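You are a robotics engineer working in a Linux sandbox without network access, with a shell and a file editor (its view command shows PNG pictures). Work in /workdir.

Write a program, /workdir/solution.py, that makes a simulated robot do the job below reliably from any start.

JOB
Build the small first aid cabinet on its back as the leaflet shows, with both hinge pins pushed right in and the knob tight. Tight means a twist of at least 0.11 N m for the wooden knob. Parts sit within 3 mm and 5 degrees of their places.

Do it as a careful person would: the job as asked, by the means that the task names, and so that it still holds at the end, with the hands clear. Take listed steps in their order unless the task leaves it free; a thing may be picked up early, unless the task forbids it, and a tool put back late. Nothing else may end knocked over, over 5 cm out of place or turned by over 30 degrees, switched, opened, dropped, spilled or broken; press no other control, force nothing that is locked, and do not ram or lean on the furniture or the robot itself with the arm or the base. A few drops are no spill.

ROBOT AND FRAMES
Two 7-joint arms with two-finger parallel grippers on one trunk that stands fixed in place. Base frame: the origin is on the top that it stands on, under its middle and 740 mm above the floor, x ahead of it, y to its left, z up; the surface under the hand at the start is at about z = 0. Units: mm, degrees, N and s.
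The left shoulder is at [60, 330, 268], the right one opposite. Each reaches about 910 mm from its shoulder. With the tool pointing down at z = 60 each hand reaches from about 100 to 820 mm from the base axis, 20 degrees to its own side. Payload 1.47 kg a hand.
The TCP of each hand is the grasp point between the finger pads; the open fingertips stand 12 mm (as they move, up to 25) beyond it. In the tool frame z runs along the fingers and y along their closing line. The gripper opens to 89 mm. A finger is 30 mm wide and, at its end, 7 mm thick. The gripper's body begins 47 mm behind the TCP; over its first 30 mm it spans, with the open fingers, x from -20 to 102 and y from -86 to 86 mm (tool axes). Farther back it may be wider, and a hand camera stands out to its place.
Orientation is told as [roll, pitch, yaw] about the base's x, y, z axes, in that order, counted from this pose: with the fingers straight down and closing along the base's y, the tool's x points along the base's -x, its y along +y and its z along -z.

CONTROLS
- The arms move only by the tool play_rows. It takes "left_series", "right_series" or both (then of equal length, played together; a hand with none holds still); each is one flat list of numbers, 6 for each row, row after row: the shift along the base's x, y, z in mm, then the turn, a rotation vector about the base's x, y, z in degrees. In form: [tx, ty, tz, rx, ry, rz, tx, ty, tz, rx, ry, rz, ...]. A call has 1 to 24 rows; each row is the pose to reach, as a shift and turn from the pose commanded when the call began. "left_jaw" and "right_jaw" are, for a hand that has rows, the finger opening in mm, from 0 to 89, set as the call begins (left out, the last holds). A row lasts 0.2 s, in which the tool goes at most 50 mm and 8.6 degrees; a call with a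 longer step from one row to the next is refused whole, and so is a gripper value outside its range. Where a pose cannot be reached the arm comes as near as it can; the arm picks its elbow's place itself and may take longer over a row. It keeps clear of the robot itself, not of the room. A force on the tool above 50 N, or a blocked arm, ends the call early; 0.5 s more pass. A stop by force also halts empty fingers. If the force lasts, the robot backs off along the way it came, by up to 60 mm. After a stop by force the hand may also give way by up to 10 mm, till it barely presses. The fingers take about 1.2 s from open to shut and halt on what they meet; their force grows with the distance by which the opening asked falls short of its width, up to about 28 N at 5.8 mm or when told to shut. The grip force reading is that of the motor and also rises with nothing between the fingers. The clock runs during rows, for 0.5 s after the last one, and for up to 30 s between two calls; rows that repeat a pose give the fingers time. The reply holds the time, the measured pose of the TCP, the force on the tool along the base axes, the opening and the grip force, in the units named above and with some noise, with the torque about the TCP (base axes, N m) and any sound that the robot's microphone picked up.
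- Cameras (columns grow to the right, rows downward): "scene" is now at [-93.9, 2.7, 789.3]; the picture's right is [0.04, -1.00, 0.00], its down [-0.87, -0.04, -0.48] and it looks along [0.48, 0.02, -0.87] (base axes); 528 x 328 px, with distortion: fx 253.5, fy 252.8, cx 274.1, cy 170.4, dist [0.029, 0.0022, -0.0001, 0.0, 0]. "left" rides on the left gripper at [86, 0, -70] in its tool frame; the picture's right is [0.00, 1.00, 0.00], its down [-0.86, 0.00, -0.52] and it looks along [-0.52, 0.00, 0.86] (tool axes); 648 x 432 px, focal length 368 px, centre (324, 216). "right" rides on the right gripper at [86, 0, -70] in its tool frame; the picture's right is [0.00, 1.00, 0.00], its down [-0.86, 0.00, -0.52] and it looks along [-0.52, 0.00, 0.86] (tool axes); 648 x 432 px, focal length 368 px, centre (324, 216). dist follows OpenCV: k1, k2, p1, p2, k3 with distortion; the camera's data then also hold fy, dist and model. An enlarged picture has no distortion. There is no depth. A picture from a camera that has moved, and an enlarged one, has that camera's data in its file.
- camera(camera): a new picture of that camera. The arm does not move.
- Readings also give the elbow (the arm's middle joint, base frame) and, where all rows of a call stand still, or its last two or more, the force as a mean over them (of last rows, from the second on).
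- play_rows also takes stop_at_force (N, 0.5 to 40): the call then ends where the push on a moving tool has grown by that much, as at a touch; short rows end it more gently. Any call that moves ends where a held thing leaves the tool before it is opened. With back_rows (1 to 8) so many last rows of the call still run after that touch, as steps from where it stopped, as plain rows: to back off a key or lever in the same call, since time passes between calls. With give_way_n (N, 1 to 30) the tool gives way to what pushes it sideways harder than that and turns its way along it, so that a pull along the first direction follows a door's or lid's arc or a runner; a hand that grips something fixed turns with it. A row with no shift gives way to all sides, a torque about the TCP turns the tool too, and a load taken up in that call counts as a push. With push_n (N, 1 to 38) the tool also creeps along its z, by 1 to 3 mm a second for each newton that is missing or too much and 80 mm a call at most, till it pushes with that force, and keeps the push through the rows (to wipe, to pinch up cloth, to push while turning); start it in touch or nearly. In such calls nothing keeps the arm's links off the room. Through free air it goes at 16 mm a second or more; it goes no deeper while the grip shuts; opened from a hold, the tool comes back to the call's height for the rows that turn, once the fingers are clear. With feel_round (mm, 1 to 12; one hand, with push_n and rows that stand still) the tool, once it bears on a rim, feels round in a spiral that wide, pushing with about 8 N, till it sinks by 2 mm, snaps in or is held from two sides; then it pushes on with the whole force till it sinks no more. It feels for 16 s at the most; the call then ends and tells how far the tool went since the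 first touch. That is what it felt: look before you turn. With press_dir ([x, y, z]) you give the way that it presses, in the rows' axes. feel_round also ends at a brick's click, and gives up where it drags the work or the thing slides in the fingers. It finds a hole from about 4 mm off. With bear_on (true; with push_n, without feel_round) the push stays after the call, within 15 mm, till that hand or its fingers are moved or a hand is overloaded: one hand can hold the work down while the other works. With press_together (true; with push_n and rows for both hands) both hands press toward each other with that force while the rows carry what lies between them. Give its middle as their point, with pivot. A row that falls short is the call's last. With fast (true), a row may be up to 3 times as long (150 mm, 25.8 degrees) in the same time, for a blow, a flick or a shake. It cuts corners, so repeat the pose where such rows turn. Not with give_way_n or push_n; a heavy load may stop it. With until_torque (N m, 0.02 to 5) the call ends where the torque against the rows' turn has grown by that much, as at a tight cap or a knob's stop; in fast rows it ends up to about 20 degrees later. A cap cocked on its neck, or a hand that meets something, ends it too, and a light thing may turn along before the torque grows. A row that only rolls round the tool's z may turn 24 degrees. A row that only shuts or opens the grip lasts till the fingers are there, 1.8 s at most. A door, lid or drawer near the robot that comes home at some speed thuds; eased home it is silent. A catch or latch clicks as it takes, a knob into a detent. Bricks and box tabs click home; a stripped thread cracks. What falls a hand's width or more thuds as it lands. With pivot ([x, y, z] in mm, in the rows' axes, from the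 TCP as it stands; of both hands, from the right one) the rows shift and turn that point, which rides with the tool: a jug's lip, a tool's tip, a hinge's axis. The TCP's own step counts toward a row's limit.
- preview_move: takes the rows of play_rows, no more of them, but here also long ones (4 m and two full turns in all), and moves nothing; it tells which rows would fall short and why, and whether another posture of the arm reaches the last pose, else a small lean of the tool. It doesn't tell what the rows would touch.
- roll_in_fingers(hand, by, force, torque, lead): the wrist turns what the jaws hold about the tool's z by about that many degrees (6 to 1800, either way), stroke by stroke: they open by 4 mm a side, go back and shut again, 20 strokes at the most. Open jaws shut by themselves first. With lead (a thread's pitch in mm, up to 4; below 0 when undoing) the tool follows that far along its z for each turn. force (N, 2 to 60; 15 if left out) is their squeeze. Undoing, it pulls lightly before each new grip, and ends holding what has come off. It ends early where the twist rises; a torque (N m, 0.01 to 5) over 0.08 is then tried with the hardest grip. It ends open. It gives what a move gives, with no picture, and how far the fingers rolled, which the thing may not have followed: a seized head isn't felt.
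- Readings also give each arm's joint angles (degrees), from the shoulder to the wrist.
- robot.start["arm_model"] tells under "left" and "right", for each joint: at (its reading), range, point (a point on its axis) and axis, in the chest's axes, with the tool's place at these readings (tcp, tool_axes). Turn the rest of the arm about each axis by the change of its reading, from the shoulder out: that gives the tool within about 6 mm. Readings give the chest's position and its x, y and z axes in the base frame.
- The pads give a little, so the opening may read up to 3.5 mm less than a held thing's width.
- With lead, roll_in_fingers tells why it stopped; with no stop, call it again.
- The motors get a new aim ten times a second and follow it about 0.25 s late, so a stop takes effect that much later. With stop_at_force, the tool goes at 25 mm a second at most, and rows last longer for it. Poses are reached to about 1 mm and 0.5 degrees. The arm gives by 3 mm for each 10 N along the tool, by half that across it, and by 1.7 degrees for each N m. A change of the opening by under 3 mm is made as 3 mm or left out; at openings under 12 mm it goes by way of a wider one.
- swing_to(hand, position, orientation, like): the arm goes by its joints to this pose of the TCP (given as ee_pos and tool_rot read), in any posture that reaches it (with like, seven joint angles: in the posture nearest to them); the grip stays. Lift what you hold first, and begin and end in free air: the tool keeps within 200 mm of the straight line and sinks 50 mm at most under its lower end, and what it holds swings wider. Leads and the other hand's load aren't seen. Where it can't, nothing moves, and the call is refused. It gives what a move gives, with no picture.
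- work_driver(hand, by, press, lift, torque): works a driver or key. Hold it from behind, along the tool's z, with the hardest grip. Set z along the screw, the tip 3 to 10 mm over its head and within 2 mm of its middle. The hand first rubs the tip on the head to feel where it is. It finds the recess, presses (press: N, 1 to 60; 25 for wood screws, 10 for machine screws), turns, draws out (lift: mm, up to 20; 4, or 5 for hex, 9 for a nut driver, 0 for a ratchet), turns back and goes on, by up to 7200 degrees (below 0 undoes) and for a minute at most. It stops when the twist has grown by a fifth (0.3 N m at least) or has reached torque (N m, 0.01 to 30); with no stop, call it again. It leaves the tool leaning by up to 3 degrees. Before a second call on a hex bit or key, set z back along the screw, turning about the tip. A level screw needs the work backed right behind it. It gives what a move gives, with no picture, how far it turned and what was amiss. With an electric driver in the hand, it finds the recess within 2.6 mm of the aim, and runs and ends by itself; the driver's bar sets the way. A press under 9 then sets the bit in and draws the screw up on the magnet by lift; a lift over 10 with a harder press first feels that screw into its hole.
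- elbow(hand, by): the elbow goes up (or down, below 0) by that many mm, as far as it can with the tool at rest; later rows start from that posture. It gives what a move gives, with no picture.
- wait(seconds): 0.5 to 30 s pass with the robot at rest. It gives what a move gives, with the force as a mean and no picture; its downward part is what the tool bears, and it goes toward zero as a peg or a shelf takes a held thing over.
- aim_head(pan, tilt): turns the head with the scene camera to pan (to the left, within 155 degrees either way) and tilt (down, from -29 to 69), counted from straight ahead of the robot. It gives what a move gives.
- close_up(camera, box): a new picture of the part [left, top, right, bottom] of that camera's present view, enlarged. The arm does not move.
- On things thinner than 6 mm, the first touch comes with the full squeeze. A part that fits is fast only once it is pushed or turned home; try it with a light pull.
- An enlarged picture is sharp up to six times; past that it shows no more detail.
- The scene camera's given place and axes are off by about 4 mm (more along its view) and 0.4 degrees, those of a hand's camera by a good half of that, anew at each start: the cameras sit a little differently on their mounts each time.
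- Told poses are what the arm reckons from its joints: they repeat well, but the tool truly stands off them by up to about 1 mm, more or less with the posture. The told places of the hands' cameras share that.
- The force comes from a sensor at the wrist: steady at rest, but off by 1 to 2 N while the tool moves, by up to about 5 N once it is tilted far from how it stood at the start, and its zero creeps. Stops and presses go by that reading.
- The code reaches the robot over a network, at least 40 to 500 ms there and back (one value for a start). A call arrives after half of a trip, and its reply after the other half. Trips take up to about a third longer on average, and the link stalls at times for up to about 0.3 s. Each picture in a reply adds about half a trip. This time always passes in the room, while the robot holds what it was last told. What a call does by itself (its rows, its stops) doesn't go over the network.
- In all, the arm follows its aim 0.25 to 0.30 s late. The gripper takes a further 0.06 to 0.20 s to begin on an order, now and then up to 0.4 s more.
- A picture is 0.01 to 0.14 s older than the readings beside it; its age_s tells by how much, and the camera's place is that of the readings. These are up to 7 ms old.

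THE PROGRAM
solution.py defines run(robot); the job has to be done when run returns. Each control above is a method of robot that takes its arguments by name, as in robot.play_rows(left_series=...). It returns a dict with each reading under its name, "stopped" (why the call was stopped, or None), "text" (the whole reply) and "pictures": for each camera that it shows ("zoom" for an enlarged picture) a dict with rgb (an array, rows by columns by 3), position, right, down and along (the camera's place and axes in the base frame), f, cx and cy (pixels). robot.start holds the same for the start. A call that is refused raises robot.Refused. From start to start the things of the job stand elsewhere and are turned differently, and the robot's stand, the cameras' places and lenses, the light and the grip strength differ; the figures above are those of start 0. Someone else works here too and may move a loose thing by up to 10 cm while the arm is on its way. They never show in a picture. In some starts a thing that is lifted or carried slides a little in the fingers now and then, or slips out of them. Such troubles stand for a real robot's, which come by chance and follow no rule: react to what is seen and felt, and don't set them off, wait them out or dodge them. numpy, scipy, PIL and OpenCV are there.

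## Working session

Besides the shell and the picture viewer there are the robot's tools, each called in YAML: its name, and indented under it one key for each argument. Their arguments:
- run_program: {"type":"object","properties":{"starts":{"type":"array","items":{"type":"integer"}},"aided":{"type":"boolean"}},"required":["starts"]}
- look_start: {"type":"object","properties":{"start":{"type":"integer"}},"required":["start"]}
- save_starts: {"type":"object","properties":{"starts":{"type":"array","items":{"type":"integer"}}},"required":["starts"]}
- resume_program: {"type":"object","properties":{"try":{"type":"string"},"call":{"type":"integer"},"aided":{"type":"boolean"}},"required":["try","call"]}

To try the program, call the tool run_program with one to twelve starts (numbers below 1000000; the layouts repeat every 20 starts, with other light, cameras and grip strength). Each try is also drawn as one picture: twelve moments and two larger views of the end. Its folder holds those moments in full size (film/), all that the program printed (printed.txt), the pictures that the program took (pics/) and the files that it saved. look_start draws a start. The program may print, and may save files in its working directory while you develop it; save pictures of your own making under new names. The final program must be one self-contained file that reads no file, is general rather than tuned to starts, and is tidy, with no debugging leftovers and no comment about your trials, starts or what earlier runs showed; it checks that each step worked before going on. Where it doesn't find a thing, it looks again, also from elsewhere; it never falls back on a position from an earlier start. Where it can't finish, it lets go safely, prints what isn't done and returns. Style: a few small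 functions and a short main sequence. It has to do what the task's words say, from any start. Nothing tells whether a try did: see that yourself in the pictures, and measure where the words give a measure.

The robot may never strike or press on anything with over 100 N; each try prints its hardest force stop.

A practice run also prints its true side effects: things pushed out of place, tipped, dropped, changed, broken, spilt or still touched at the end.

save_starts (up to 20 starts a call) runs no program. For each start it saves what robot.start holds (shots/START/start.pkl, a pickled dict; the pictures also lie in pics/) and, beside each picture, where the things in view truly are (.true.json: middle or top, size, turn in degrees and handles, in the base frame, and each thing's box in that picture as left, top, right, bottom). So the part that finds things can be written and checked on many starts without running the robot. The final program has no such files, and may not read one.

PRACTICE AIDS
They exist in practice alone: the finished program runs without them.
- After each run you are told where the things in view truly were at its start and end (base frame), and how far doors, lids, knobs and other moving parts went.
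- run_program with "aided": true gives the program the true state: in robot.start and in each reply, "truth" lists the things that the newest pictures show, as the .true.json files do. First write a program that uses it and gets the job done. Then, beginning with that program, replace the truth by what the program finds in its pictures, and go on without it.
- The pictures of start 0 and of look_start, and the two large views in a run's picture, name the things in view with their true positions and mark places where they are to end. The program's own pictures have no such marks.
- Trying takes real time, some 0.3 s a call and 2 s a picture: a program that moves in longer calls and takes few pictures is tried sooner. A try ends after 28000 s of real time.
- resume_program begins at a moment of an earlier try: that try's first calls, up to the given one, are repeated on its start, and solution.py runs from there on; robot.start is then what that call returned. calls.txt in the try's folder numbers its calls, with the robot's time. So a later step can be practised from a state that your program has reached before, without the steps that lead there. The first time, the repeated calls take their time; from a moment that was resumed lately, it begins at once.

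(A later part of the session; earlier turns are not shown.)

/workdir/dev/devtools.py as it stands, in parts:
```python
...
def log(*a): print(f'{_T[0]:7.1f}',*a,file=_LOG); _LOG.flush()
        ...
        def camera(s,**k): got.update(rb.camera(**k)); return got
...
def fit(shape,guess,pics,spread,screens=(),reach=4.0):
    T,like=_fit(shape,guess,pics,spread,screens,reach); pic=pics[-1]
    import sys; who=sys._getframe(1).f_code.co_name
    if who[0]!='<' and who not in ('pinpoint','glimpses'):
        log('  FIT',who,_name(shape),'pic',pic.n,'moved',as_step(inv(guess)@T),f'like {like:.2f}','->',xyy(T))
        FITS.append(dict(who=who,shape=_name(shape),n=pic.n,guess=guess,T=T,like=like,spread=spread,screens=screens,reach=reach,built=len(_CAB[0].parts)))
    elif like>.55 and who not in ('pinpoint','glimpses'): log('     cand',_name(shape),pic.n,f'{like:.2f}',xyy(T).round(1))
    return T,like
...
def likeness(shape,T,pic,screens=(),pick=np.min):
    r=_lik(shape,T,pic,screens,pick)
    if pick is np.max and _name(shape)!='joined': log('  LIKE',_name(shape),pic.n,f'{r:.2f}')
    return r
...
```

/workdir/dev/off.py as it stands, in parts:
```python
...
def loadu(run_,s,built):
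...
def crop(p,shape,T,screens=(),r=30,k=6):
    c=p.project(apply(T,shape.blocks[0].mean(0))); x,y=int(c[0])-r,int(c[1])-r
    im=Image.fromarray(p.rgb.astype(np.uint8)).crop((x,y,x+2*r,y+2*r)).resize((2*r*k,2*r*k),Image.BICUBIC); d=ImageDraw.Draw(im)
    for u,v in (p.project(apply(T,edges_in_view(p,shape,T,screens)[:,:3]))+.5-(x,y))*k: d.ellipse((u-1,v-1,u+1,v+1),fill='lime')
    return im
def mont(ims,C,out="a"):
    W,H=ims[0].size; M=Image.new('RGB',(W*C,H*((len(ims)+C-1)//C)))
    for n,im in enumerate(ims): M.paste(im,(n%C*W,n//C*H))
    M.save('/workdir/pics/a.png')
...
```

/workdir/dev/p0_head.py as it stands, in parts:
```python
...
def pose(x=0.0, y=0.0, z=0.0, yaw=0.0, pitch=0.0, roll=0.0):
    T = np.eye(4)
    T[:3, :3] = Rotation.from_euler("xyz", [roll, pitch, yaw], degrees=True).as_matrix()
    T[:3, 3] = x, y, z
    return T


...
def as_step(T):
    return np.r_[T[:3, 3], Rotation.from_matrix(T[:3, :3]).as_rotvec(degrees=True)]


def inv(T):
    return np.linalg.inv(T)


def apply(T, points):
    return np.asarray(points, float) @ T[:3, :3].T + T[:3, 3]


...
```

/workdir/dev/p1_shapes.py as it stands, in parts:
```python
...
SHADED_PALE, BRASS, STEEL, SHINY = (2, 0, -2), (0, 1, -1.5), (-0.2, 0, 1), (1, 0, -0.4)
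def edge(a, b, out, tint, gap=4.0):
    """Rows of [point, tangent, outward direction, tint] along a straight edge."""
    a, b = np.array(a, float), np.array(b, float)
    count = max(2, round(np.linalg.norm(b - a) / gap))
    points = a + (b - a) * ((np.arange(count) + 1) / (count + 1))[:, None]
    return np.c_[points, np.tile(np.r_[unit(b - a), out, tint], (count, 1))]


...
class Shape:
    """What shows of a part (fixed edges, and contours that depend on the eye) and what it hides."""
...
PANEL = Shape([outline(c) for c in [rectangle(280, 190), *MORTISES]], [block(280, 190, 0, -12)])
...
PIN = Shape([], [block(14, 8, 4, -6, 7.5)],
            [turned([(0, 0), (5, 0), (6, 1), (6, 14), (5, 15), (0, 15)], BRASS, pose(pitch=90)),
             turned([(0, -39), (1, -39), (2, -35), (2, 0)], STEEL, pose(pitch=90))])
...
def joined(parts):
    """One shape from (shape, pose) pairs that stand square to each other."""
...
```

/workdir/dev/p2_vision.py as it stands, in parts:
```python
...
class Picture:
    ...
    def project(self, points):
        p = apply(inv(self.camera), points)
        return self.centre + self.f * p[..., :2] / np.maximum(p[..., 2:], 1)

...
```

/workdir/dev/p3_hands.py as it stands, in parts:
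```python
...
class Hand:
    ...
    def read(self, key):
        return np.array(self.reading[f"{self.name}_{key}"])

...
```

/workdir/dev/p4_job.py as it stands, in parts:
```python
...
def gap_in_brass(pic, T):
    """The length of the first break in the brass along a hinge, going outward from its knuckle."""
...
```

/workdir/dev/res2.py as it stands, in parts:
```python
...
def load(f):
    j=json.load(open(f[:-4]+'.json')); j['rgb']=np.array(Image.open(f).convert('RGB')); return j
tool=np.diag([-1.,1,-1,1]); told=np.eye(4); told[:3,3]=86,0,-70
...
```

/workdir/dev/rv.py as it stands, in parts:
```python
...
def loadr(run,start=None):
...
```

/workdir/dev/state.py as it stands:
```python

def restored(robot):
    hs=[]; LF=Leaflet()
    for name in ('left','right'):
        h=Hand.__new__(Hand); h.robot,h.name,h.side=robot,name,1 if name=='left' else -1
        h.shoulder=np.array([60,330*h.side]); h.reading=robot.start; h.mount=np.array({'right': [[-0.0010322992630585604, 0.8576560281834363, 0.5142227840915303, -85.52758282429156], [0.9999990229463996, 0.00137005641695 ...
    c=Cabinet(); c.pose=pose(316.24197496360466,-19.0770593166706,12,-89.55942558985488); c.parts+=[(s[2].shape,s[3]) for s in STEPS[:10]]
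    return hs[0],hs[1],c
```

```bash
cd /workdir/dev; cat > t2.py <<'EOF'
from rv import *
import re
rows=[]
for r in sorted(glob.glob('/workdir/runs/*/log.txt')):
    run=int(r.split('/')[3][:3])
    if run<55: continue
    txt=open(r).read()
    # split by pin take
    try: D=pickle.load(open(r[:-7]+'dump.pkl','rb'))
    except: continue
    prev=None; group=[]
    for n,d in enumerate(D['pics']):
        if d['part']=='hinge pin' and d['truth']:
            H=d['tool']@d['held']; c=[x for x in d['truth'] if x['name']=='hinge pin']
            if not c: continue
            x=min(c,key=lambda x:np.linalg.norm(x['centre']-H[:3,3])); e=apply(inv(H),x['centre'])
            if np.linalg.norm(e)>25: continue
            group.append((n,H[2,3],*e,x['tilt'],d['held'][2,3],d['held'][1,1]))
        elif group:
            g=np.array(group); group=[]
            rows.append((r.split('/')[3],len(g),g[0],g[min(1,len(g)-1)],g[-1]))
for name,n,a,b,c in rows: print(name,n,'turn',int(a[7]<0)*180,'heldz %.1f'%a[6],'| up: dx %.1f dy %.1f dz %.1f t%d'%(a[2]+12,a[3],a[4],a[5]),'| first z %.1f dz %.1f t%d'%(b[1],b[4],b[5]),'| last z %.1f dz %.1f t%d'%(c[1],c[4],c[5]))
EOF
python3 t2.py | tail -90
```

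```text
057_start86 9 turn 180 heldz -20.1 | up: dx 0.1 dy -0.2 dz 0.3 t1 | first z 84.9 dz 1.1 t0 | last z 84.4 dz 0.6 t1
057_start89 9 turn 0 heldz -19.4 | up: dx -0.6 dy 0.7 dz -0.2 t0 | first z 85.1 dz -0.1 t1 | last z 85.1 dz -0.1 t2
057_start89 9 turn 0 heldz -22.8 | up: dx 0.2 dy -0.4 dz 0.1 t5 | first z 86.5 dz -0.5 t5 | last z 85.5 dz -0.5 t6
057_start91 9 turn 180 heldz -19.8 | up: dx 1.1 dy 0.4 dz 0.3 t1 | first z 83.7 dz 0.3 t1 | last z 83.6 dz 0.4 t1
057_start91 9 turn 180 heldz -20.5 | up: dx -0.1 dy 0.3 dz 0.6 t0 | first z 83.8 dz 0.2 t0 | last z 83.7 dz 0.3 t0
057_start95 9 turn 0 heldz -23.1 | up: dx -0.7 dy -0.7 dz 0.8 t1 | first z 83.2 dz 0.9 t1 | last z 83.5 dz 0.6 t1
057_start95 8 turn 180 heldz -19.2 | up: dx -1.0 dy 0.1 dz -0.5 t2 | first z 84.3 dz -0.3 t1 | last z 84.1 dz -0.1 t1
057_start98 10 turn 0 heldz -20.2 | up: dx -2.3 dy -0.1 dz 0.4 t0 | first z 85.4 dz 0.7 t1 | last z 84.9 dz 0.2 t2
057_start98 9 turn 0 heldz -25.5 | up: dx 0.4 dy -0.3 dz 0.5 t3 | first z 84.9 dz 1.1 t3 | last z 84.6 dz 0.4 t3
065_start111 9 turn 180 heldz -20.2 | up: dx 1.6 dy 0.2 dz 0.4 t0 | first z 85.1 dz -0.1 t0 | last z 84.8 dz 0.2 t0
065_start111 10 turn 180 heldz -19.7 | up: dx 1.3 dy -0.5 dz -0.6 t3 | first z 85.6 dz -0.7 t3 | last z 85.3 dz -0.4 t3
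065_start122 9 turn 180 heldz -20.2 | up: dx -0.5 dy 0.3 dz 0.0 t2 | first z 85.5 dz 0.4 t2 | last z 85.2 dz -0.2 t3
065_start122 20 turn 180 heldz -20.5 | up: dx 1.8 dy -0.2 dz 0.0 t9 | first z 85.1 dz -0.1 t8 | last z 85.4 dz -0.4 t9
065_start124 10 turn 180 heldz -20.0 | up: dx 0.8 dy 0.4 dz 0.1 t3 | first z 84.2 dz -0.2 t3 | last z 83.2 dz 0.8 t3
065_start124 8 turn 180 heldz -19.6 | up: dx 0.2 dy -0.1 dz 0.5 t2 | first z 83.2 dz -0.2 t2 | last z 83.6 dz 0.4 t2
065_start126 9 turn 180 heldz -19.9 | up: dx -1.4 dy -0.1 dz 0.0 t0 | first z 85.5 dz -0.5 t0 | last z 84.6 dz -0.6 t0
065_start126 9 turn 180 heldz -20.1 | up: dx 0.0 dy 0.4 dz -0.3 t1 | first z 85.0 dz -0.1 t1 | last z 84.8 dz -0.8 t2
065_start131 8 turn 180 heldz -20.1 | up: dx -0.1 dy 0.1 dz -0.0 t8 | first z 84.6 dz 0.4 t9 | last z 84.4 dz -0.4 t10
065_start131 8 turn 180 heldz -19.9 | up: dx 0.7 dy -0.6 dz 0.1 t4 | first z 84.5 dz -0.5 t4 | last z 84.0 dz 0.0 t4
065_start135 9 turn 0 heldz -23.6 | up: dx -0.1 dy -0.2 dz 0.7 t0 | first z 84.5 dz 0.6 t0 | last z 84.3 dz 0.7 t1
065_start135 9 turn 180 heldz -20.1 | up: dx 1.2 dy -0.4 dz 0.1 t0 | first z 84.3 dz 0.7 t0 | last z 84.2 dz -0.2 t0
065_start137 9 turn 0 heldz -20.8 | up: dx -1.1 dy 0.1 dz 2.0 t3 | first z 84.2 dz 1.8 t4 | last z 83.5 dz 1.5 t5
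065_start137 9 turn 180 heldz -19.5 | up: dx 1.9 dy -0.0 dz 0.1 t1 | first z 83.7 dz 0.3 t1 | last z 84.1 dz -0.0 t1
065_start146 10 turn 180 heldz -20.2 | up: dx 1.4 dy 0.4 dz 0.5 t0 | first z 85.7 dz 0.3 t0 | last z 85.9 dz -0.9 t2
065_start146 19 turn 180 heldz -20.0 | up: dx 1.4 dy 0.3 dz -0.1 t1 | first z 86.6 dz 0.4 t1 | last z 83.5 dz 0.5 t1
065_start151 10 turn 180 heldz -19.6 | up: dx 1.7 dy 0.0 dz 0.1 t2 | first z 86.1 dz -0.1 t2 | last z 85.4 dz -0.3 t3
065_start151 9 turn 180 heldz -19.7 | up: dx 0.9 dy -0.5 dz 0.3 t6 | first z 85.9 dz 0.1 t6 | last z 86.1 dz -1.1 t8
065_start157 9 turn 0 heldz -20.3 | up: dx -0.0 dy -0.7 dz 0.9 t10 | first z 85.2 dz 0.8 t10 | last z 84.6 dz 0.4 t10
065_start157 9 turn 180 heldz -20.4 | up: dx 1.7 dy 0.2 dz 0.2 t1 | first z 84.6 dz 0.4 t1 | last z 84.3 dz 0.7 t1
067_start307 8 turn 180 heldz -20.0 | up: dx -1.7 dy -0.5 dz 0.1 t0 | first z 84.5 dz -0.4 t0 | last z 84.2 dz -0.2 t0
068_start111 9 turn 180 heldz -19.5 | up: dx 1.5 dy 0.7 dz -0.6 t0 | first z 86.0 dz -0.1 t0 | last z 85.4 dz -0.4 t1
068_start111 9 turn 180 heldz -20.4 | up: dx 0.7 dy -1.2 dz -0.8 t9 | first z 86.1 dz -1.2 t9 | last z 85.3 dz -0.4 t9
068_start146 9 turn 180 heldz -20.3 | up: dx 1.4 dy 0.3 dz 0.4 t6 | first z 86.1 dz -0.0 t6 | last z 85.2 dz -0.2 t8
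068_start146 8 turn 180 heldz -19.9 | up: dx 1.4 dy 0.3 dz 0.6 t0 | first z 85.8 dz 0.2 t0 | last z 85.4 dz -0.4 t1
068_start160 9 turn 0 heldz -20.3 | up: dx -0.8 dy -0.3 dz 0.6 t2 | first z 85.1 dz 0.9 t2 | last z 85.5 dz 0.5 t3
068_start160 7 turn 180 heldz -20.3 | up: dx 1.6 dy -0.3 dz -0.6 t28 | first z 86.2 dz -1.3 t27 | last z 86.0 dz -1.1 t28
068_start165 9 turn 0 heldz -20.4 | up: dx -0.4 dy -0.5 dz 0.2 t1 | first z 85.1 dz -0.1 t1 | last z 84.8 dz 0.2 t1
068_start165 9 turn 180 heldz -20.2 | up: dx 0.5 dy 0.9 dz -0.6 t4 | first z 85.6 dz -0.6 t4 | last z 84.8 dz -0.7 t4
068_start174 8 turn 180 heldz -23.3 | up: dx -0.2 dy -0.7 dz -0.5 t1 | first z 84.9 dz 0.1 t0 | last z 84.2 dz -0.2 t1
068_start174 8 turn 180 heldz -23.5 | up: dx 0.1 dy -0.3 dz 0.3 t3 | first z 85.0 dz 0.0 t3 | last z 84.5 dz -0.5 t3
068_start178 9 turn 0 heldz -20.0 | up: dx 0.3 dy -0.0 dz 0.1 t1 | first z 84.8 dz 0.3 t1 | last z 84.7 dz 0.4 t2
068_start178 9 turn 0 heldz -25.1 | up: dx 0.4 dy 0.2 dz -0.5 t1 | first z 85.0 dz 0.0 t1 | last z 84.9 dz -0.9 t1
068_start179 9 turn 0 heldz -20.2 | up: dx -2.1 dy 0.2 dz 0.7 t0 | first z 84.7 dz 0.2 t0 | last z 84.9 dz 0.1 t1
068_start179 9 turn 0 heldz -20.2 | up: dx -1.3 dy 0.4 dz 0.2 t0 | first z 84.7 dz 0.3 t0 | last z 84.4 dz -0.5 t1
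073_start404 9 turn 180 heldz -20.3 | up: dx -0.1 dy 0.1 dz 0.3 t3 | first z 84.6 dz 0.5 t3 | last z 84.3 dz -0.3 t3
073_start404 9 turn 180 heldz -20.3 | up: dx 1.7 dy 0.8 dz 0.2 t3 | first z 85.7 dz 0.3 t3 | last z 84.6 dz -0.6 t4
073_start405 9 turn 0 heldz -19.3 | up: dx -0.5 dy 0.1 dz -6.4 t17 | first z 83.4 dz -7.3 t17 | last z 83.6 dz -8.5 t20
073_start405 27 turn 0 heldz -19.6 | up: dx -1.4 dy -0.3 dz 0.8 t158 | first z 83.8 dz 1.3 t158 | last z 90.0 dz 3.9 t156
073_start405 9 turn 0 heldz -19.8 | up: dx -0.5 dy -0.5 dz 0.1 t0 | first z 84.1 dz 0.9 t1 | last z 84.0 dz 0.1 t0
073_start414 9 turn 180 heldz -22.9 | up: dx 0.5 dy 0.4 dz 0.0 t1 | first z 85.7 dz 0.3 t1 | last z 85.1 dz -0.1 t1
073_start414 10 turn 180 heldz -19.9 | up: dx 0.3 dy -0.5 dz 1.2 t3 | first z 85.3 dz 1.7 t3 | last z 84.0 dz 1.1 t4
073_start419 9 turn 0 heldz -19.7 | up: dx -0.3 dy -0.2 dz -0.2 t6 | first z 83.4 dz -0.4 t6 | last z 83.7 dz 0.3 t6
073_start419 9 turn 0 heldz -20.0 | up: dx -0.6 dy -0.2 dz 0.8 t0 | first z 84.2 dz 0.8 t0 | last z 83.7 dz 0.3 t0
073_start420 9 turn 0 heldz -20.2 | up: dx -1.5 dy -0.3 dz -0.1 t1 | first z 84.9 dz 0.1 t1 | last z 85.2 dz -0.3 t2
073_start420 9 turn 180 heldz -20.1 | up: dx 0.9 dy 0.0 dz -0.5 t12 | first z 85.4 dz -0.4 t12 | last z 85.6 dz -0.5 t13
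073_start427 9 turn 180 heldz -23.7 | up: dx 0.8 dy -0.3 dz -0.0 t4 | first z 84.6 dz 0.4 t3 | last z 84.1 dz -0.1 t4
073_start427 9 turn 180 heldz -20.4 | up: dx 0.8 dy 1.2 dz -0.4 t1 | first z 86.0 dz 0.0 t1 | last z 84.9 dz -0.9 t2
073_start433 9 turn 0 heldz -20.0 | up: dx -0.2 dy 0.4 dz 0.4 t2 | first z 84.5 dz 0.5 t2 | last z 83.7 dz 0.3 t2
073_start433 8 turn 180 heldz -20.3 | up: dx -0.3 dy -0.6 dz 0.7 t1 | first z 84.4 dz 0.6 t2 | last z 83.8 dz 0.2 t2
073_start438 9 turn 0 heldz -19.3 | up: dx -0.7 dy 0.1 dz 0.4 t8 | first z 84.5 dz 0.5 t9 | last z 84.0 dz -0.0 t9
073_start438 9 turn 0 heldz -25.2 | up: dx 1.4 dy 0.3 dz 0.1 t2 | first z 84.5 dz 0.5 t2 | last z 84.5 dz -0.5 t3
073_start442 9 turn 180 heldz -20.4 | up: dx 0.7 dy 0.2 dz 0.3 t3 | first z 84.7 dz 0.3 t3 | last z 84.3 dz -0.3 t3
073_start442 9 turn 180 heldz -20.1 | up: dx 1.1 dy 0.4 dz 0.2 t2 | first z 85.6 dz 0.4 t1 | last z 84.6 dz 0.4 t2
075_start405 10 turn 0 heldz -19.3 | up: dx 0.3 dy 0.3 dz -6.3 t17 | first z 83.9 dz -1.9 t12 | last z 85.2 dz -1.2 t12
076_start405 9 turn 180 heldz -20.4 | up: dx 1.3 dy -0.2 dz -1.5 t166 | first z 84.1 dz -0.1 t167 | last z 84.5 dz -0.5 t167
078_start405 9 turn 180 heldz -20.0 | up: dx 0.6 dy 0.0 dz -2.0 t145 | first z 83.9 dz 0.1 t146 | last z 84.0 dz 0.1 t146
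083_start450 9 turn 0 heldz -20.4 | up: dx -1.1 dy -0.9 dz -0.2 t6 | first z 83.5 dz 0.5 t7 | last z 83.5 dz 0.5 t7
083_start450 9 turn 0 heldz -20.4 | up: dx -0.3 dy 0.6 dz 0.4 t10 | first z 84.0 dz 1.0 t10 | last z 84.0 dz 1.0 t10
083_start451 8 turn 180 heldz -20.0 | up: dx 0.1 dy -0.1 dz 0.3 t1 | first z 84.2 dz 0.8 t1 | last z 83.8 dz 0.2 t0
083_start451 8 turn 180 heldz -20.0 | up: dx 1.0 dy 1.0 dz 1.1 t11 | first z 83.7 dz 1.4 t11 | last z 83.4 dz 0.6 t11
083_start452 9 turn 180 heldz -20.4 | up: dx -0.1 dy -0.2 dz 0.3 t2 | first z 84.5 dz 0.5 t2 | last z 84.4 dz -0.4 t2
083_start452 9 turn 180 heldz -19.3 | up: dx -0.1 dy 0.1 dz -0.3 t1 | first z 84.3 dz -0.2 t1 | last z 84.3 dz -0.2 t1
083_start453 9 turn 0 heldz -20.1 | up: dx 0.2 dy 0.2 dz 0.1 t3 | first z 84.1 dz 0.8 t3 | last z 83.6 dz 0.3 t3
083_start453 8 turn 180 heldz -20.0 | up: dx 0.5 dy 0.1 dz -0.0 t14 | first z 85.3 dz -0.3 t14 | last z 84.7 dz 0.3 t13
083_start454 8 turn 180 heldz -23.5 | up: dx 1.4 dy 0.2 dz 0.2 t0 | first z 84.9 dz 0.1 t1 | last z 84.6 dz 0.4 t1
083_start454 8 turn 180 heldz -23.1 | up: dx 0.3 dy -0.7 dz 0.5 t2 | first z 84.0 dz 0.1 t1 | last z 84.4 dz -0.3 t1
083_start455 9 turn 0 heldz -22.8 | up: dx 0.1 dy -0.7 dz 0.3 t1 | first z 84.6 dz 0.5 t1 | last z 84.6 dz -0.6 t1
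083_start455 9 turn 180 heldz -20.1 | up: dx -0.6 dy 0.2 dz 0.6 t3 | first z 85.2 dz 0.7 t3 | last z 84.6 dz -0.6 t4
083_start456 9 turn 0 heldz -20.1 | up: dx -1.2 dy -0.0 dz 0.2 t4 | first z 84.6 dz 0.4 t5 | last z 84.8 dz 0.3 t6
083_start456 8 turn 180 heldz -20.1 | up: dx 2.3 dy 0.7 dz -0.2 t7 | first z 86.2 dz -0.2 t7 | last z 85.1 dz -0.1 t8
083_start457 9 turn 0 heldz -20.1 | up: dx -0.6 dy -0.1 dz 0.5 t1 | first z 85.6 dz 0.4 t0 | last z 84.8 dz 0.2 t3
083_start457 9 turn 0 heldz -19.9 | up: dx -0.5 dy -0.3 dz 0.1 t1 | first z 85.5 dz 0.6 t2 | last z 85.2 dz -0.1 t4
083_start458 13 turn 0 heldz -20.3 | up: dx 0.2 dy 0.1 dz -7.9 t21 | first z 85.1 dz -2.1 t12 | last z 87.0 dz -2.0 t11
083_start458 9 turn 0 heldz -25.2 | up: dx -1.0 dy -0.8 dz -1.6 t5 | first z 85.9 dz -1.9 t5 | last z 85.5 dz -1.5 t6
083_start459 9 turn 0 heldz -20.5 | up: dx -1.1 dy -0.0 dz 0.7 t4 | first z 84.4 dz 0.7 t4 | last z 84.5 dz 0.5 t4
083_start459 9 turn 0 heldz -20.2 | up: dx -0.4 dy -0.1 dz 0.7 t1 | first z 84.8 dz 0.2 t1 | last z 84.5 dz -0.5 t2
083_start460 9 turn 0 heldz -20.0 | up: dx -0.5 dy -0.3 dz -0.3 t4 | first z 84.6 dz 0.4 t5 | last z 84.3 dz -0.4 t5
083_start460 9 turn 180 heldz -20.4 | up: dx -0.8 dy 0.2 dz 0.4 t6 | first z 85.2 dz -0.2 t6 | last z 84.4 dz -0.4 t6
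083_start461 9 turn 180 heldz -20.7 | up: dx -1.0 dy -0.5 dz -0.3 t0 | first z 84.0 dz 0.0 t2 | last z 84.5 dz -0.5 t2
083_start461 9 turn 180 heldz -20.3 | up: dx -0.1 dy -0.6 dz 0.8 t3 | first z 84.2 dz 0.8 t3 | last z 84.2 dz -0.2 t5
```

```bash
cd /workdir/dev; cat > t3.py <<'EOF'
from rv import *
def rim(r): return Shape([edge((x-8,-97-r,72),(x+8,-97-r,72),(0,-1,0),BRASS,1) for x in (-131,131)],PANEL.blocks)
res=[];lk=[]
for r in sorted(glob.glob('/workdir/runs/*/dump.pkl')):
    name=r.split('/')[3]; run=int(name[:3]); s=name.split('start')[1]
    if run<65 or run>83: continue
    try: P,D=loadr(run,s)
    except Exception as e: continue
    for n,d in enumerate(D['pics']):
        if 'gap' not in d: continue
        T,g=d['gap']; pic=P[n]
        cab=T@inv(pose(140,-97,72) if apply(inv(T),(400,0,0))[1]>0 else pose(-140,-97,72,180))
        scr=[(cab,joined([(globals()[s],p) for s,p in D['parts'][:11]]).blocks)]
        gap=gap_in_brass(pic,T)
        U,_=fit(PIN,T@pose(gap),[pic],(1.5,1.5,1,0.05,0.3,0.5),scr,reach=3)
        lk.append((g is not None,gap,likeness(PIN,U,pic,scr,np.max),likeness(PIN,U,pic,scr,np.min),likeness(PIN,U,pic,scr,lambda v:v[0]),name,n))
        if g is None or g>2: continue
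        U,_=fit(PIN,T@pose(gap),[pic],(1.5,3,0.05,0.05,0.05,0.05),scr,reach=3)
        V,l=fit(rim(5),cab,[pic],(0.02,2,0.02,0.02,0.02,0.02),reach=3)
        res.append((apply(inv(cab),U[:3,3])[1]+97,apply(inv(cab),V[:3,3])[1],likeness(rim(5),V,pic,(),np.max)))
res=np.array(res); d=res[:,1]-res[:,0]
print(len(res),'pin',res[:,0].mean(),res[:,0].std(),'rim',res[:,1].mean(),res[:,1].std(),'diff',d.mean(),d.std(),np.percentile(d,[0,2,10,90,98,100]),'like',np.percentile(res[:,2],[0,5,50]))
a=np.array([x[:5] for x in lk],float)
for nm,m in (('seated',(a[:,0]>0)&(a[:,1]<2)),('standing off',(a[:,0]>0)&(a[:,1]>=2)),('none',a[:,0]==0)):
    print(nm,m.sum(),[np.percentile(a[m,k],[0,5,50,100]).round(2) for k in (2,3,4)] if m.sum() else '')
import off
P,c=off.loadu(84,337,11); scr=[(pose(381.2,-55,12,-92.6),joined(c.parts).blocks)]
for n in (167,168,169,170):
    pic=P(n,30); cab,_=fit(joined(c.parts),scr[0][0],[pic],(3,3,.2,.05,.05,1)); T=cab@pose(-140,-97,72,180); gap=gap_in_brass(pic,T)
    U,_=fit(PIN,T@pose(gap),[pic],(1.5,1.5,1,0.05,0.3,0.5),scr,reach=3)
    print(n,gap,likeness(PIN,U,pic,scr,np.max),likeness(PIN,U,pic,scr,np.min),likeness(PIN,U,pic,scr,lambda v:v[0]),as_step(inv(T@pose(gap))@U))
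EOF
python3 t3.py
```

```text
120 pin 0.5201669325614622 0.5439482444323047 rim -0.5657942982787797 0.46061639880817146 diff -1.0859612308402418 0.16550828952606644 [-1.47 -1.39 -1.28 -0.87 -0.76 -0.51] like [0.97 0.97 0.97]
seated 120 [array([0.55, 0.6 , 0.74, 0.99]), array([0.49, 0.54, 0.67, 0.81]), array([0.49, 0.54, 0.67, 0.99])]
standing off 62 [array([0.71, 0.78, 0.87, 1.  ]), array([0.67, 0.7 , 0.82, 0.98]), array([0.7 , 0.78, 0.87, 1.  ])]
none 26 [array([0.02, 0.03, 0.05, 0.26]), array([0.01, 0.02, 0.03, 0.13]), array([0.02, 0.03, 0.05, 0.26])]
167 45.9 0.5459678298085487 0.3086968353028018 0.5459678298085487 [-1.19  1.57 -0.13  0.    0.   -0.12]
168 45.7 0.5242875279571094 0.31534725672339753 0.5242875279571094 [-0.83  1.79 -0.07 -0.   -0.   -0.05]
169 45.8 0.546327879324058 0.30717520959363614 0.546327879324058 [-0.81  2.02 -0.07 -0.    0.   -0.03]
170 45.9 0.4840623413571161 0.3023100715717501 0.4840623413571161 [-1.16  1.16 -0.11  0.    0.   -0.08]
```

```bash
cd /workdir/dev; cat > t4.py <<'EOF'
from rv import *
def meas(pic,H,out):
    colours=pic.colours(pic.project(apply(H,[[(-out-x,0,0) for x in range(8,13)]])))
    return np.median(colours@BRASS/(colours.mean(-1)+40))
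ins=[];outs=[]
for r in sorted(glob.glob('/workdir/runs/*/dump.pkl')):
    name=r.split('/')[3]; run=int(name[:3]); s=name.split('start')[1]
    if run<57 or run>83: continue
    try: P,D=loadr(run,s)
    except Exception as e: continue
    for f in D['fits']:
        d=D['pics'][f['n']]
        if f['who']!='refit' or d['part']!='hinge pin' or f['spread'][0]!=5: continue
        pic=P[f['n']]; H=pic.tool@pic.held; x=apply(inv(f['T']),H[:3,3]); out=abs(x[0])-140; turn=int(pic.held[1,1]<0)
        if out<25: ins.append((meas(pic,H,out),out,turn,name,f['n']))
        elif out>37: outs.append((meas(pic,H,15),out,turn,name,f['n']))
for turn in (0,1):
    print(turn,'in',np.percentile([a[0] for a in ins if a[2]==turn],[0,1,5,50]).round(2),'steel',np.percentile([a[0] for a in outs if a[2]==turn],[50,95,100]).round(2))
print(len(ins),len(outs)); print([ (round(a[0],2),round(a[1],1),*a[2:]) for a in sorted(ins)[:12]]); print([ (round(a[0],2),round(a[1],1),*a[2:]) for a in sorted(outs)[-5:]])
import off
P,c=off.loadu(84,337,11)
class R: start=None
ns=dict(off.__dict__); exec(open('state.py').read(),ns); l,r,_=ns['restored'](R)
for n,out in ((161,25),(162,20),(163,15),(164,10),(165,5)):
    pic=P(n,6); H=pic.camera@inv(r.mount)@inv(pose(17.8,0,21.2,180)); print(n,meas(pic,H,out))
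EOF
python3 t4.py
```

```text
0 in [-0.31 -0.23  0.3   0.35] steel [-0.33 -0.26 -0.22]
1 in [-0.31 -0.27 -0.21  0.27] steel [-0.15 -0.06 -0.05]
473 90
[(np.float64(-0.31), np.float64(22.6), 0, '073_start405', 151), (np.float64(-0.31), np.float64(17.9), 1, '083_start454', 126), (np.float64(-0.3), np.float64(18.6), 0, '073_start405', 152), (np.float64(-0.29), np.float64(18.2), 1, '065_start124', 116), (np.float64(-0.29), np.float64(8.5), 1, '083_start454', 128), (np.float64(-0.27), np.float64(13.6), 1, '083_start454', 127), (np.float64(-0.26), np.float64(23.8), 1, '083_start454', 125), (np.float64(-0.25), np.float64(8.8), 1, '068_start174', 123), (np.float64(-0.25), np.float64(14.5), 1, '065_start146', 119), (np.float64(-0.23), np.float64(13.6), 1, '057_start86', 119), (np.float64(-0.23), np.float64(11.4), 1, '065_start124', 118), (np.float64(-0.23), np.float64(14.2), 1, '068_start174', 122)]
[(np.float64(-0.07), np.float64(37.5), 1, '078_start405', 12), (np.float64(-0.06), np.float64(38.0), 1, '068_start165', 127), (np.float64(-0.06), np.float64(39.3), 1, '065_start146', 133), (np.float64(-0.05), np.float64(39.4), 1, '065_start146', 138), (np.float64(-0.05), np.float64(37.4), 1, '076_start405', 5)]
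161 -0.21442699962912598
162 -0.22883503069626432
163 -0.2338101512202976
164 -0.23532007945080402
165 -0.2699837737602713
```

```bash
cd /workdir/dev; cat > t5.py <<'EOF'
from rv import *
ims=[]
for run,s,n,out in ((83,454,125,23.8),(83,454,127,13.6),(65,124,116,18.2),(68,174,122,14.2),(65,146,119,14.5),(57,86,119,13.6),(83,452,0,0),(73,405,152,18.6)):
    P,D=loadr(run,s)
    if not n: n=[i for i,d in enumerate(D['pics']) if d['part']=='hinge pin'][-2]; out=9
    pic=P[n]; H=pic.tool@pic.held
    im=Image.fromarray(pic.rgb.astype(np.uint8)).point(lambda v:min(255,int(255*(v/255)**0.7))).resize((648*4,432*4),Image.BICUBIC); d=ImageDraw.Draw(im)
    for u,v in (pic.project(apply(H,[(-out-x,0,0) for x in range(8,13)]))+.5)*4: d.ellipse((u-2,v-2,u+2,v+2),fill='lime')
    u,v=pic.project(apply(H,(-20,0,0))); im=im.crop((int(u-48)*4,int(v-90)*4,int(u+48)*4,int(v+50)*4)); ims.append(im)
mont(ims,4)
EOF
python3 t5.py
```

```text
(no output)
```

View /workdir/pics/a.png

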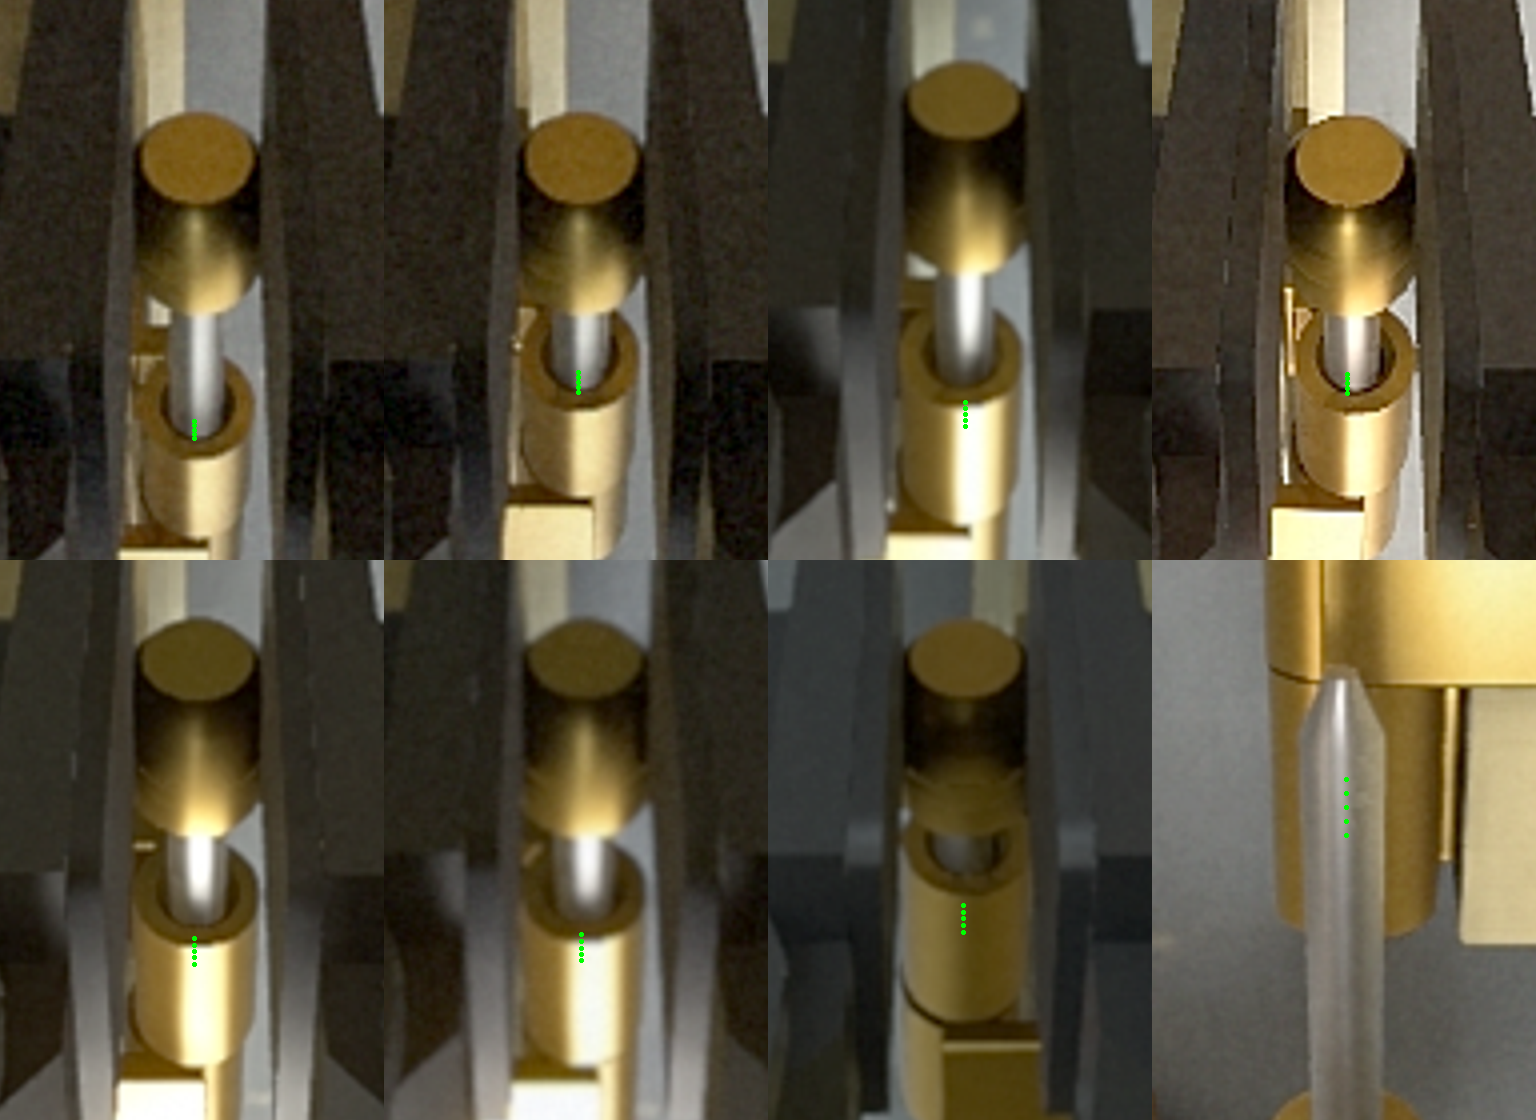

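```bash
cd /workdir/dev; python3 - <<'EOF'
s=open('t4.py').read()
s=s.replace("[[(-out-x,0,0) for x in range(8,13)]]","[[(x,0,0) for x in np.arange(-35,-out,0.5)]]").replace("np.median(colours@BRASS/(colours.mean(-1)+40))","np.max(colours@BRASS/(colours.mean(-1)+40))")
open('t4.py','w').write(s)
EOF
python3 t4.py
```

```text
0 in [-0.28 -0.2   0.35  0.42] steel [-0.27 -0.16  0.14]
1 in [-0.15  0.14  0.34  0.43] steel [-0.11  0.    0.06]
473 90
[(np.float64(-0.28), np.float64(22.6), 0, '073_start405', 151), (np.float64(-0.25), np.float64(18.6), 0, '073_start405', 152), (np.float64(-0.2), np.float64(11.0), 0, '073_start405', 154), (np.float64(-0.19), np.float64(15.6), 0, '073_start405', 153), (np.float64(-0.15), np.float64(23.8), 1, '083_start454', 125), (np.float64(-0.14), np.float64(6.5), 0, '073_start405', 155), (np.float64(0.0), np.float64(24.9), 1, '065_start146', 141), (np.float64(0.06), np.float64(24.4), 1, '057_start86', 131), (np.float64(0.16), np.float64(24.0), 1, '068_start146', 127), (np.float64(0.18), np.float64(24.4), 1, '083_start456', 134), (np.float64(0.2), np.float64(23.3), 1, '073_start414', 135), (np.float64(0.25), np.float64(24.8), 1, '065_start151', 133)]
[(np.float64(-0.01), np.float64(37.4), 1, '065_start122', 125), (np.float64(0.0), np.float64(37.8), 1, '057_start91', 130), (np.float64(0.02), np.float64(37.4), 1, '076_start405', 5), (np.float64(0.06), np.float64(37.5), 1, '078_start405', 12), (np.float64(0.14), np.float64(37.5), 0, '073_start405', 113)]
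161 -0.21442699962912598
162 -0.20737381759545231
163 -0.20897376659286954
164 -0.20339539141810928
165 0.288305666693639
```

```bash
cd /workdir/dev; for f in ../runs/068_start111 ../runs/068_start146 ../runs/065_start124 ../runs/083_start456; do echo $f; grep -h "offset hinge pin.*feed" $f/log.txt | head -9 | cut -c1-90; done
```

```text
../runs/068_start111
 1401.2   offset hinge pin [43.37  0.05  0.26  0.1   0.2  -0.02] feed
 1402.8   offset hinge pin [34.91 -0.39  0.56  0.1   0.2  -0.02] feed
 1405.0   offset hinge pin [30.07  0.05 -0.07  0.1   0.1  -0.01] feed
 1407.2   offset hinge pin [25.81 -0.84 -0.24  0.1  -0.1  -0.01] feed
 1409.3   offset hinge pin [23.8   0.03 -0.11  0.1  -0.   -0.01] feed
 1411.5   offset hinge pin [19.61 -0.72 -0.37  0.1   0.1  -0.01] feed
 1413.7   offset hinge pin [15.18 -0.61  0.09  0.1  -0.   -0.01] feed
 1415.9   offset hinge pin [ 9.97 -0.12 -0.07  0.1   0.1  -0.01] feed
 1418.0   offset hinge pin [ 4.24 -0.53 -0.07  0.1   0.1  -0.01] feed
../runs/068_start146
 1136.0   offset hinge pin [42.75 -0.42  1.6   0.3  -0.11  0.11] feed
 1137.4   offset hinge pin [38.53 -0.5   1.17  0.3  -0.21  0.11] feed
 1139.0   offset hinge pin [34.52 -0.94  0.14  0.3  -0.31  0.11] feed
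 1140.5   offset hinge pin [29.3  -0.81  0.51  0.3  -0.41  0.01] feed
 1142.2   offset hinge pin [23.71 -0.38  0.27  0.4  -0.21  0.01] feed
 1143.7   offset hinge pin [19.16 -0.46  0.27  0.3  -0.21  0.11] feed
 1145.3   offset hinge pin [15.13 -0.52  0.64  0.3  -0.31  0.01] feed
 1146.9   offset hinge pin [ 9.76 -0.17  0.14  0.3  -0.31  0.11] feed
 1148.5   offset hinge pin [ 5.4  -0.24  0.34  0.3  -0.31  0.11] feed
../runs/065_start124
 1301.9   offset hinge pin [43.92  0.61  0.47  0.3   0.    0.52] feed
 1303.6   offset hinge pin [38.88  0.45  1.27  0.3   0.    0.52] feed
 1305.8   offset hinge pin [33.77  0.2   0.67  0.3   0.    0.52] feed
 1308.1   offset hinge pin [28.61 -0.05  0.57  0.3   0.    0.52] feed
 1310.5   offset hinge pin [23.66 -0.39  0.27  0.3   0.    0.52] feed
 1312.7   offset hinge pin [18.22 -0.36  0.47  0.3   0.    0.52] feed
 1314.9   offset hinge pin [16.49 -0.3   0.07  0.3   0.    0.52] feed
 1317.2   offset hinge pin [11.36 -0.06  0.37  0.3   0.    0.52] feed
 1319.5   offset hinge pin [ 6.84 -0.2   0.47  0.3   0.    0.52] feed
../runs/083_start456
 1031.5   offset hinge pin [43.01  0.8  -0.28  0.1  -0.1   0.38] feed
 1032.9   offset hinge pin [37.41  0.2  -0.68  0.2  -0.1   0.38] feed
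 1034.4   offset hinge pin [32.99  0.02 -0.38  0.2  -0.1   0.38] feed
 1036.0   offset hinge pin [27.48  0.39 -0.38  0.2  -0.1   0.37] feed
 1037.6   offset hinge pin [22.66  0.11 -0.18  0.2  -0.1   0.37] feed
 1039.2   offset hinge pin [17.57  0.52 -0.38  0.2  -0.1   0.37] feed
 1040.7   offset hinge pin [13.08  0.16 -0.28  0.2  -0.1   0.38] feed
 1042.3   offset hinge pin [ 9.15  0.04 -0.64  0.1  -0.3   0.28] feed
 1043.9   offset hinge pin [ 3.66  0.12 -0.54  0.2  -0.3   0.39] feed
```

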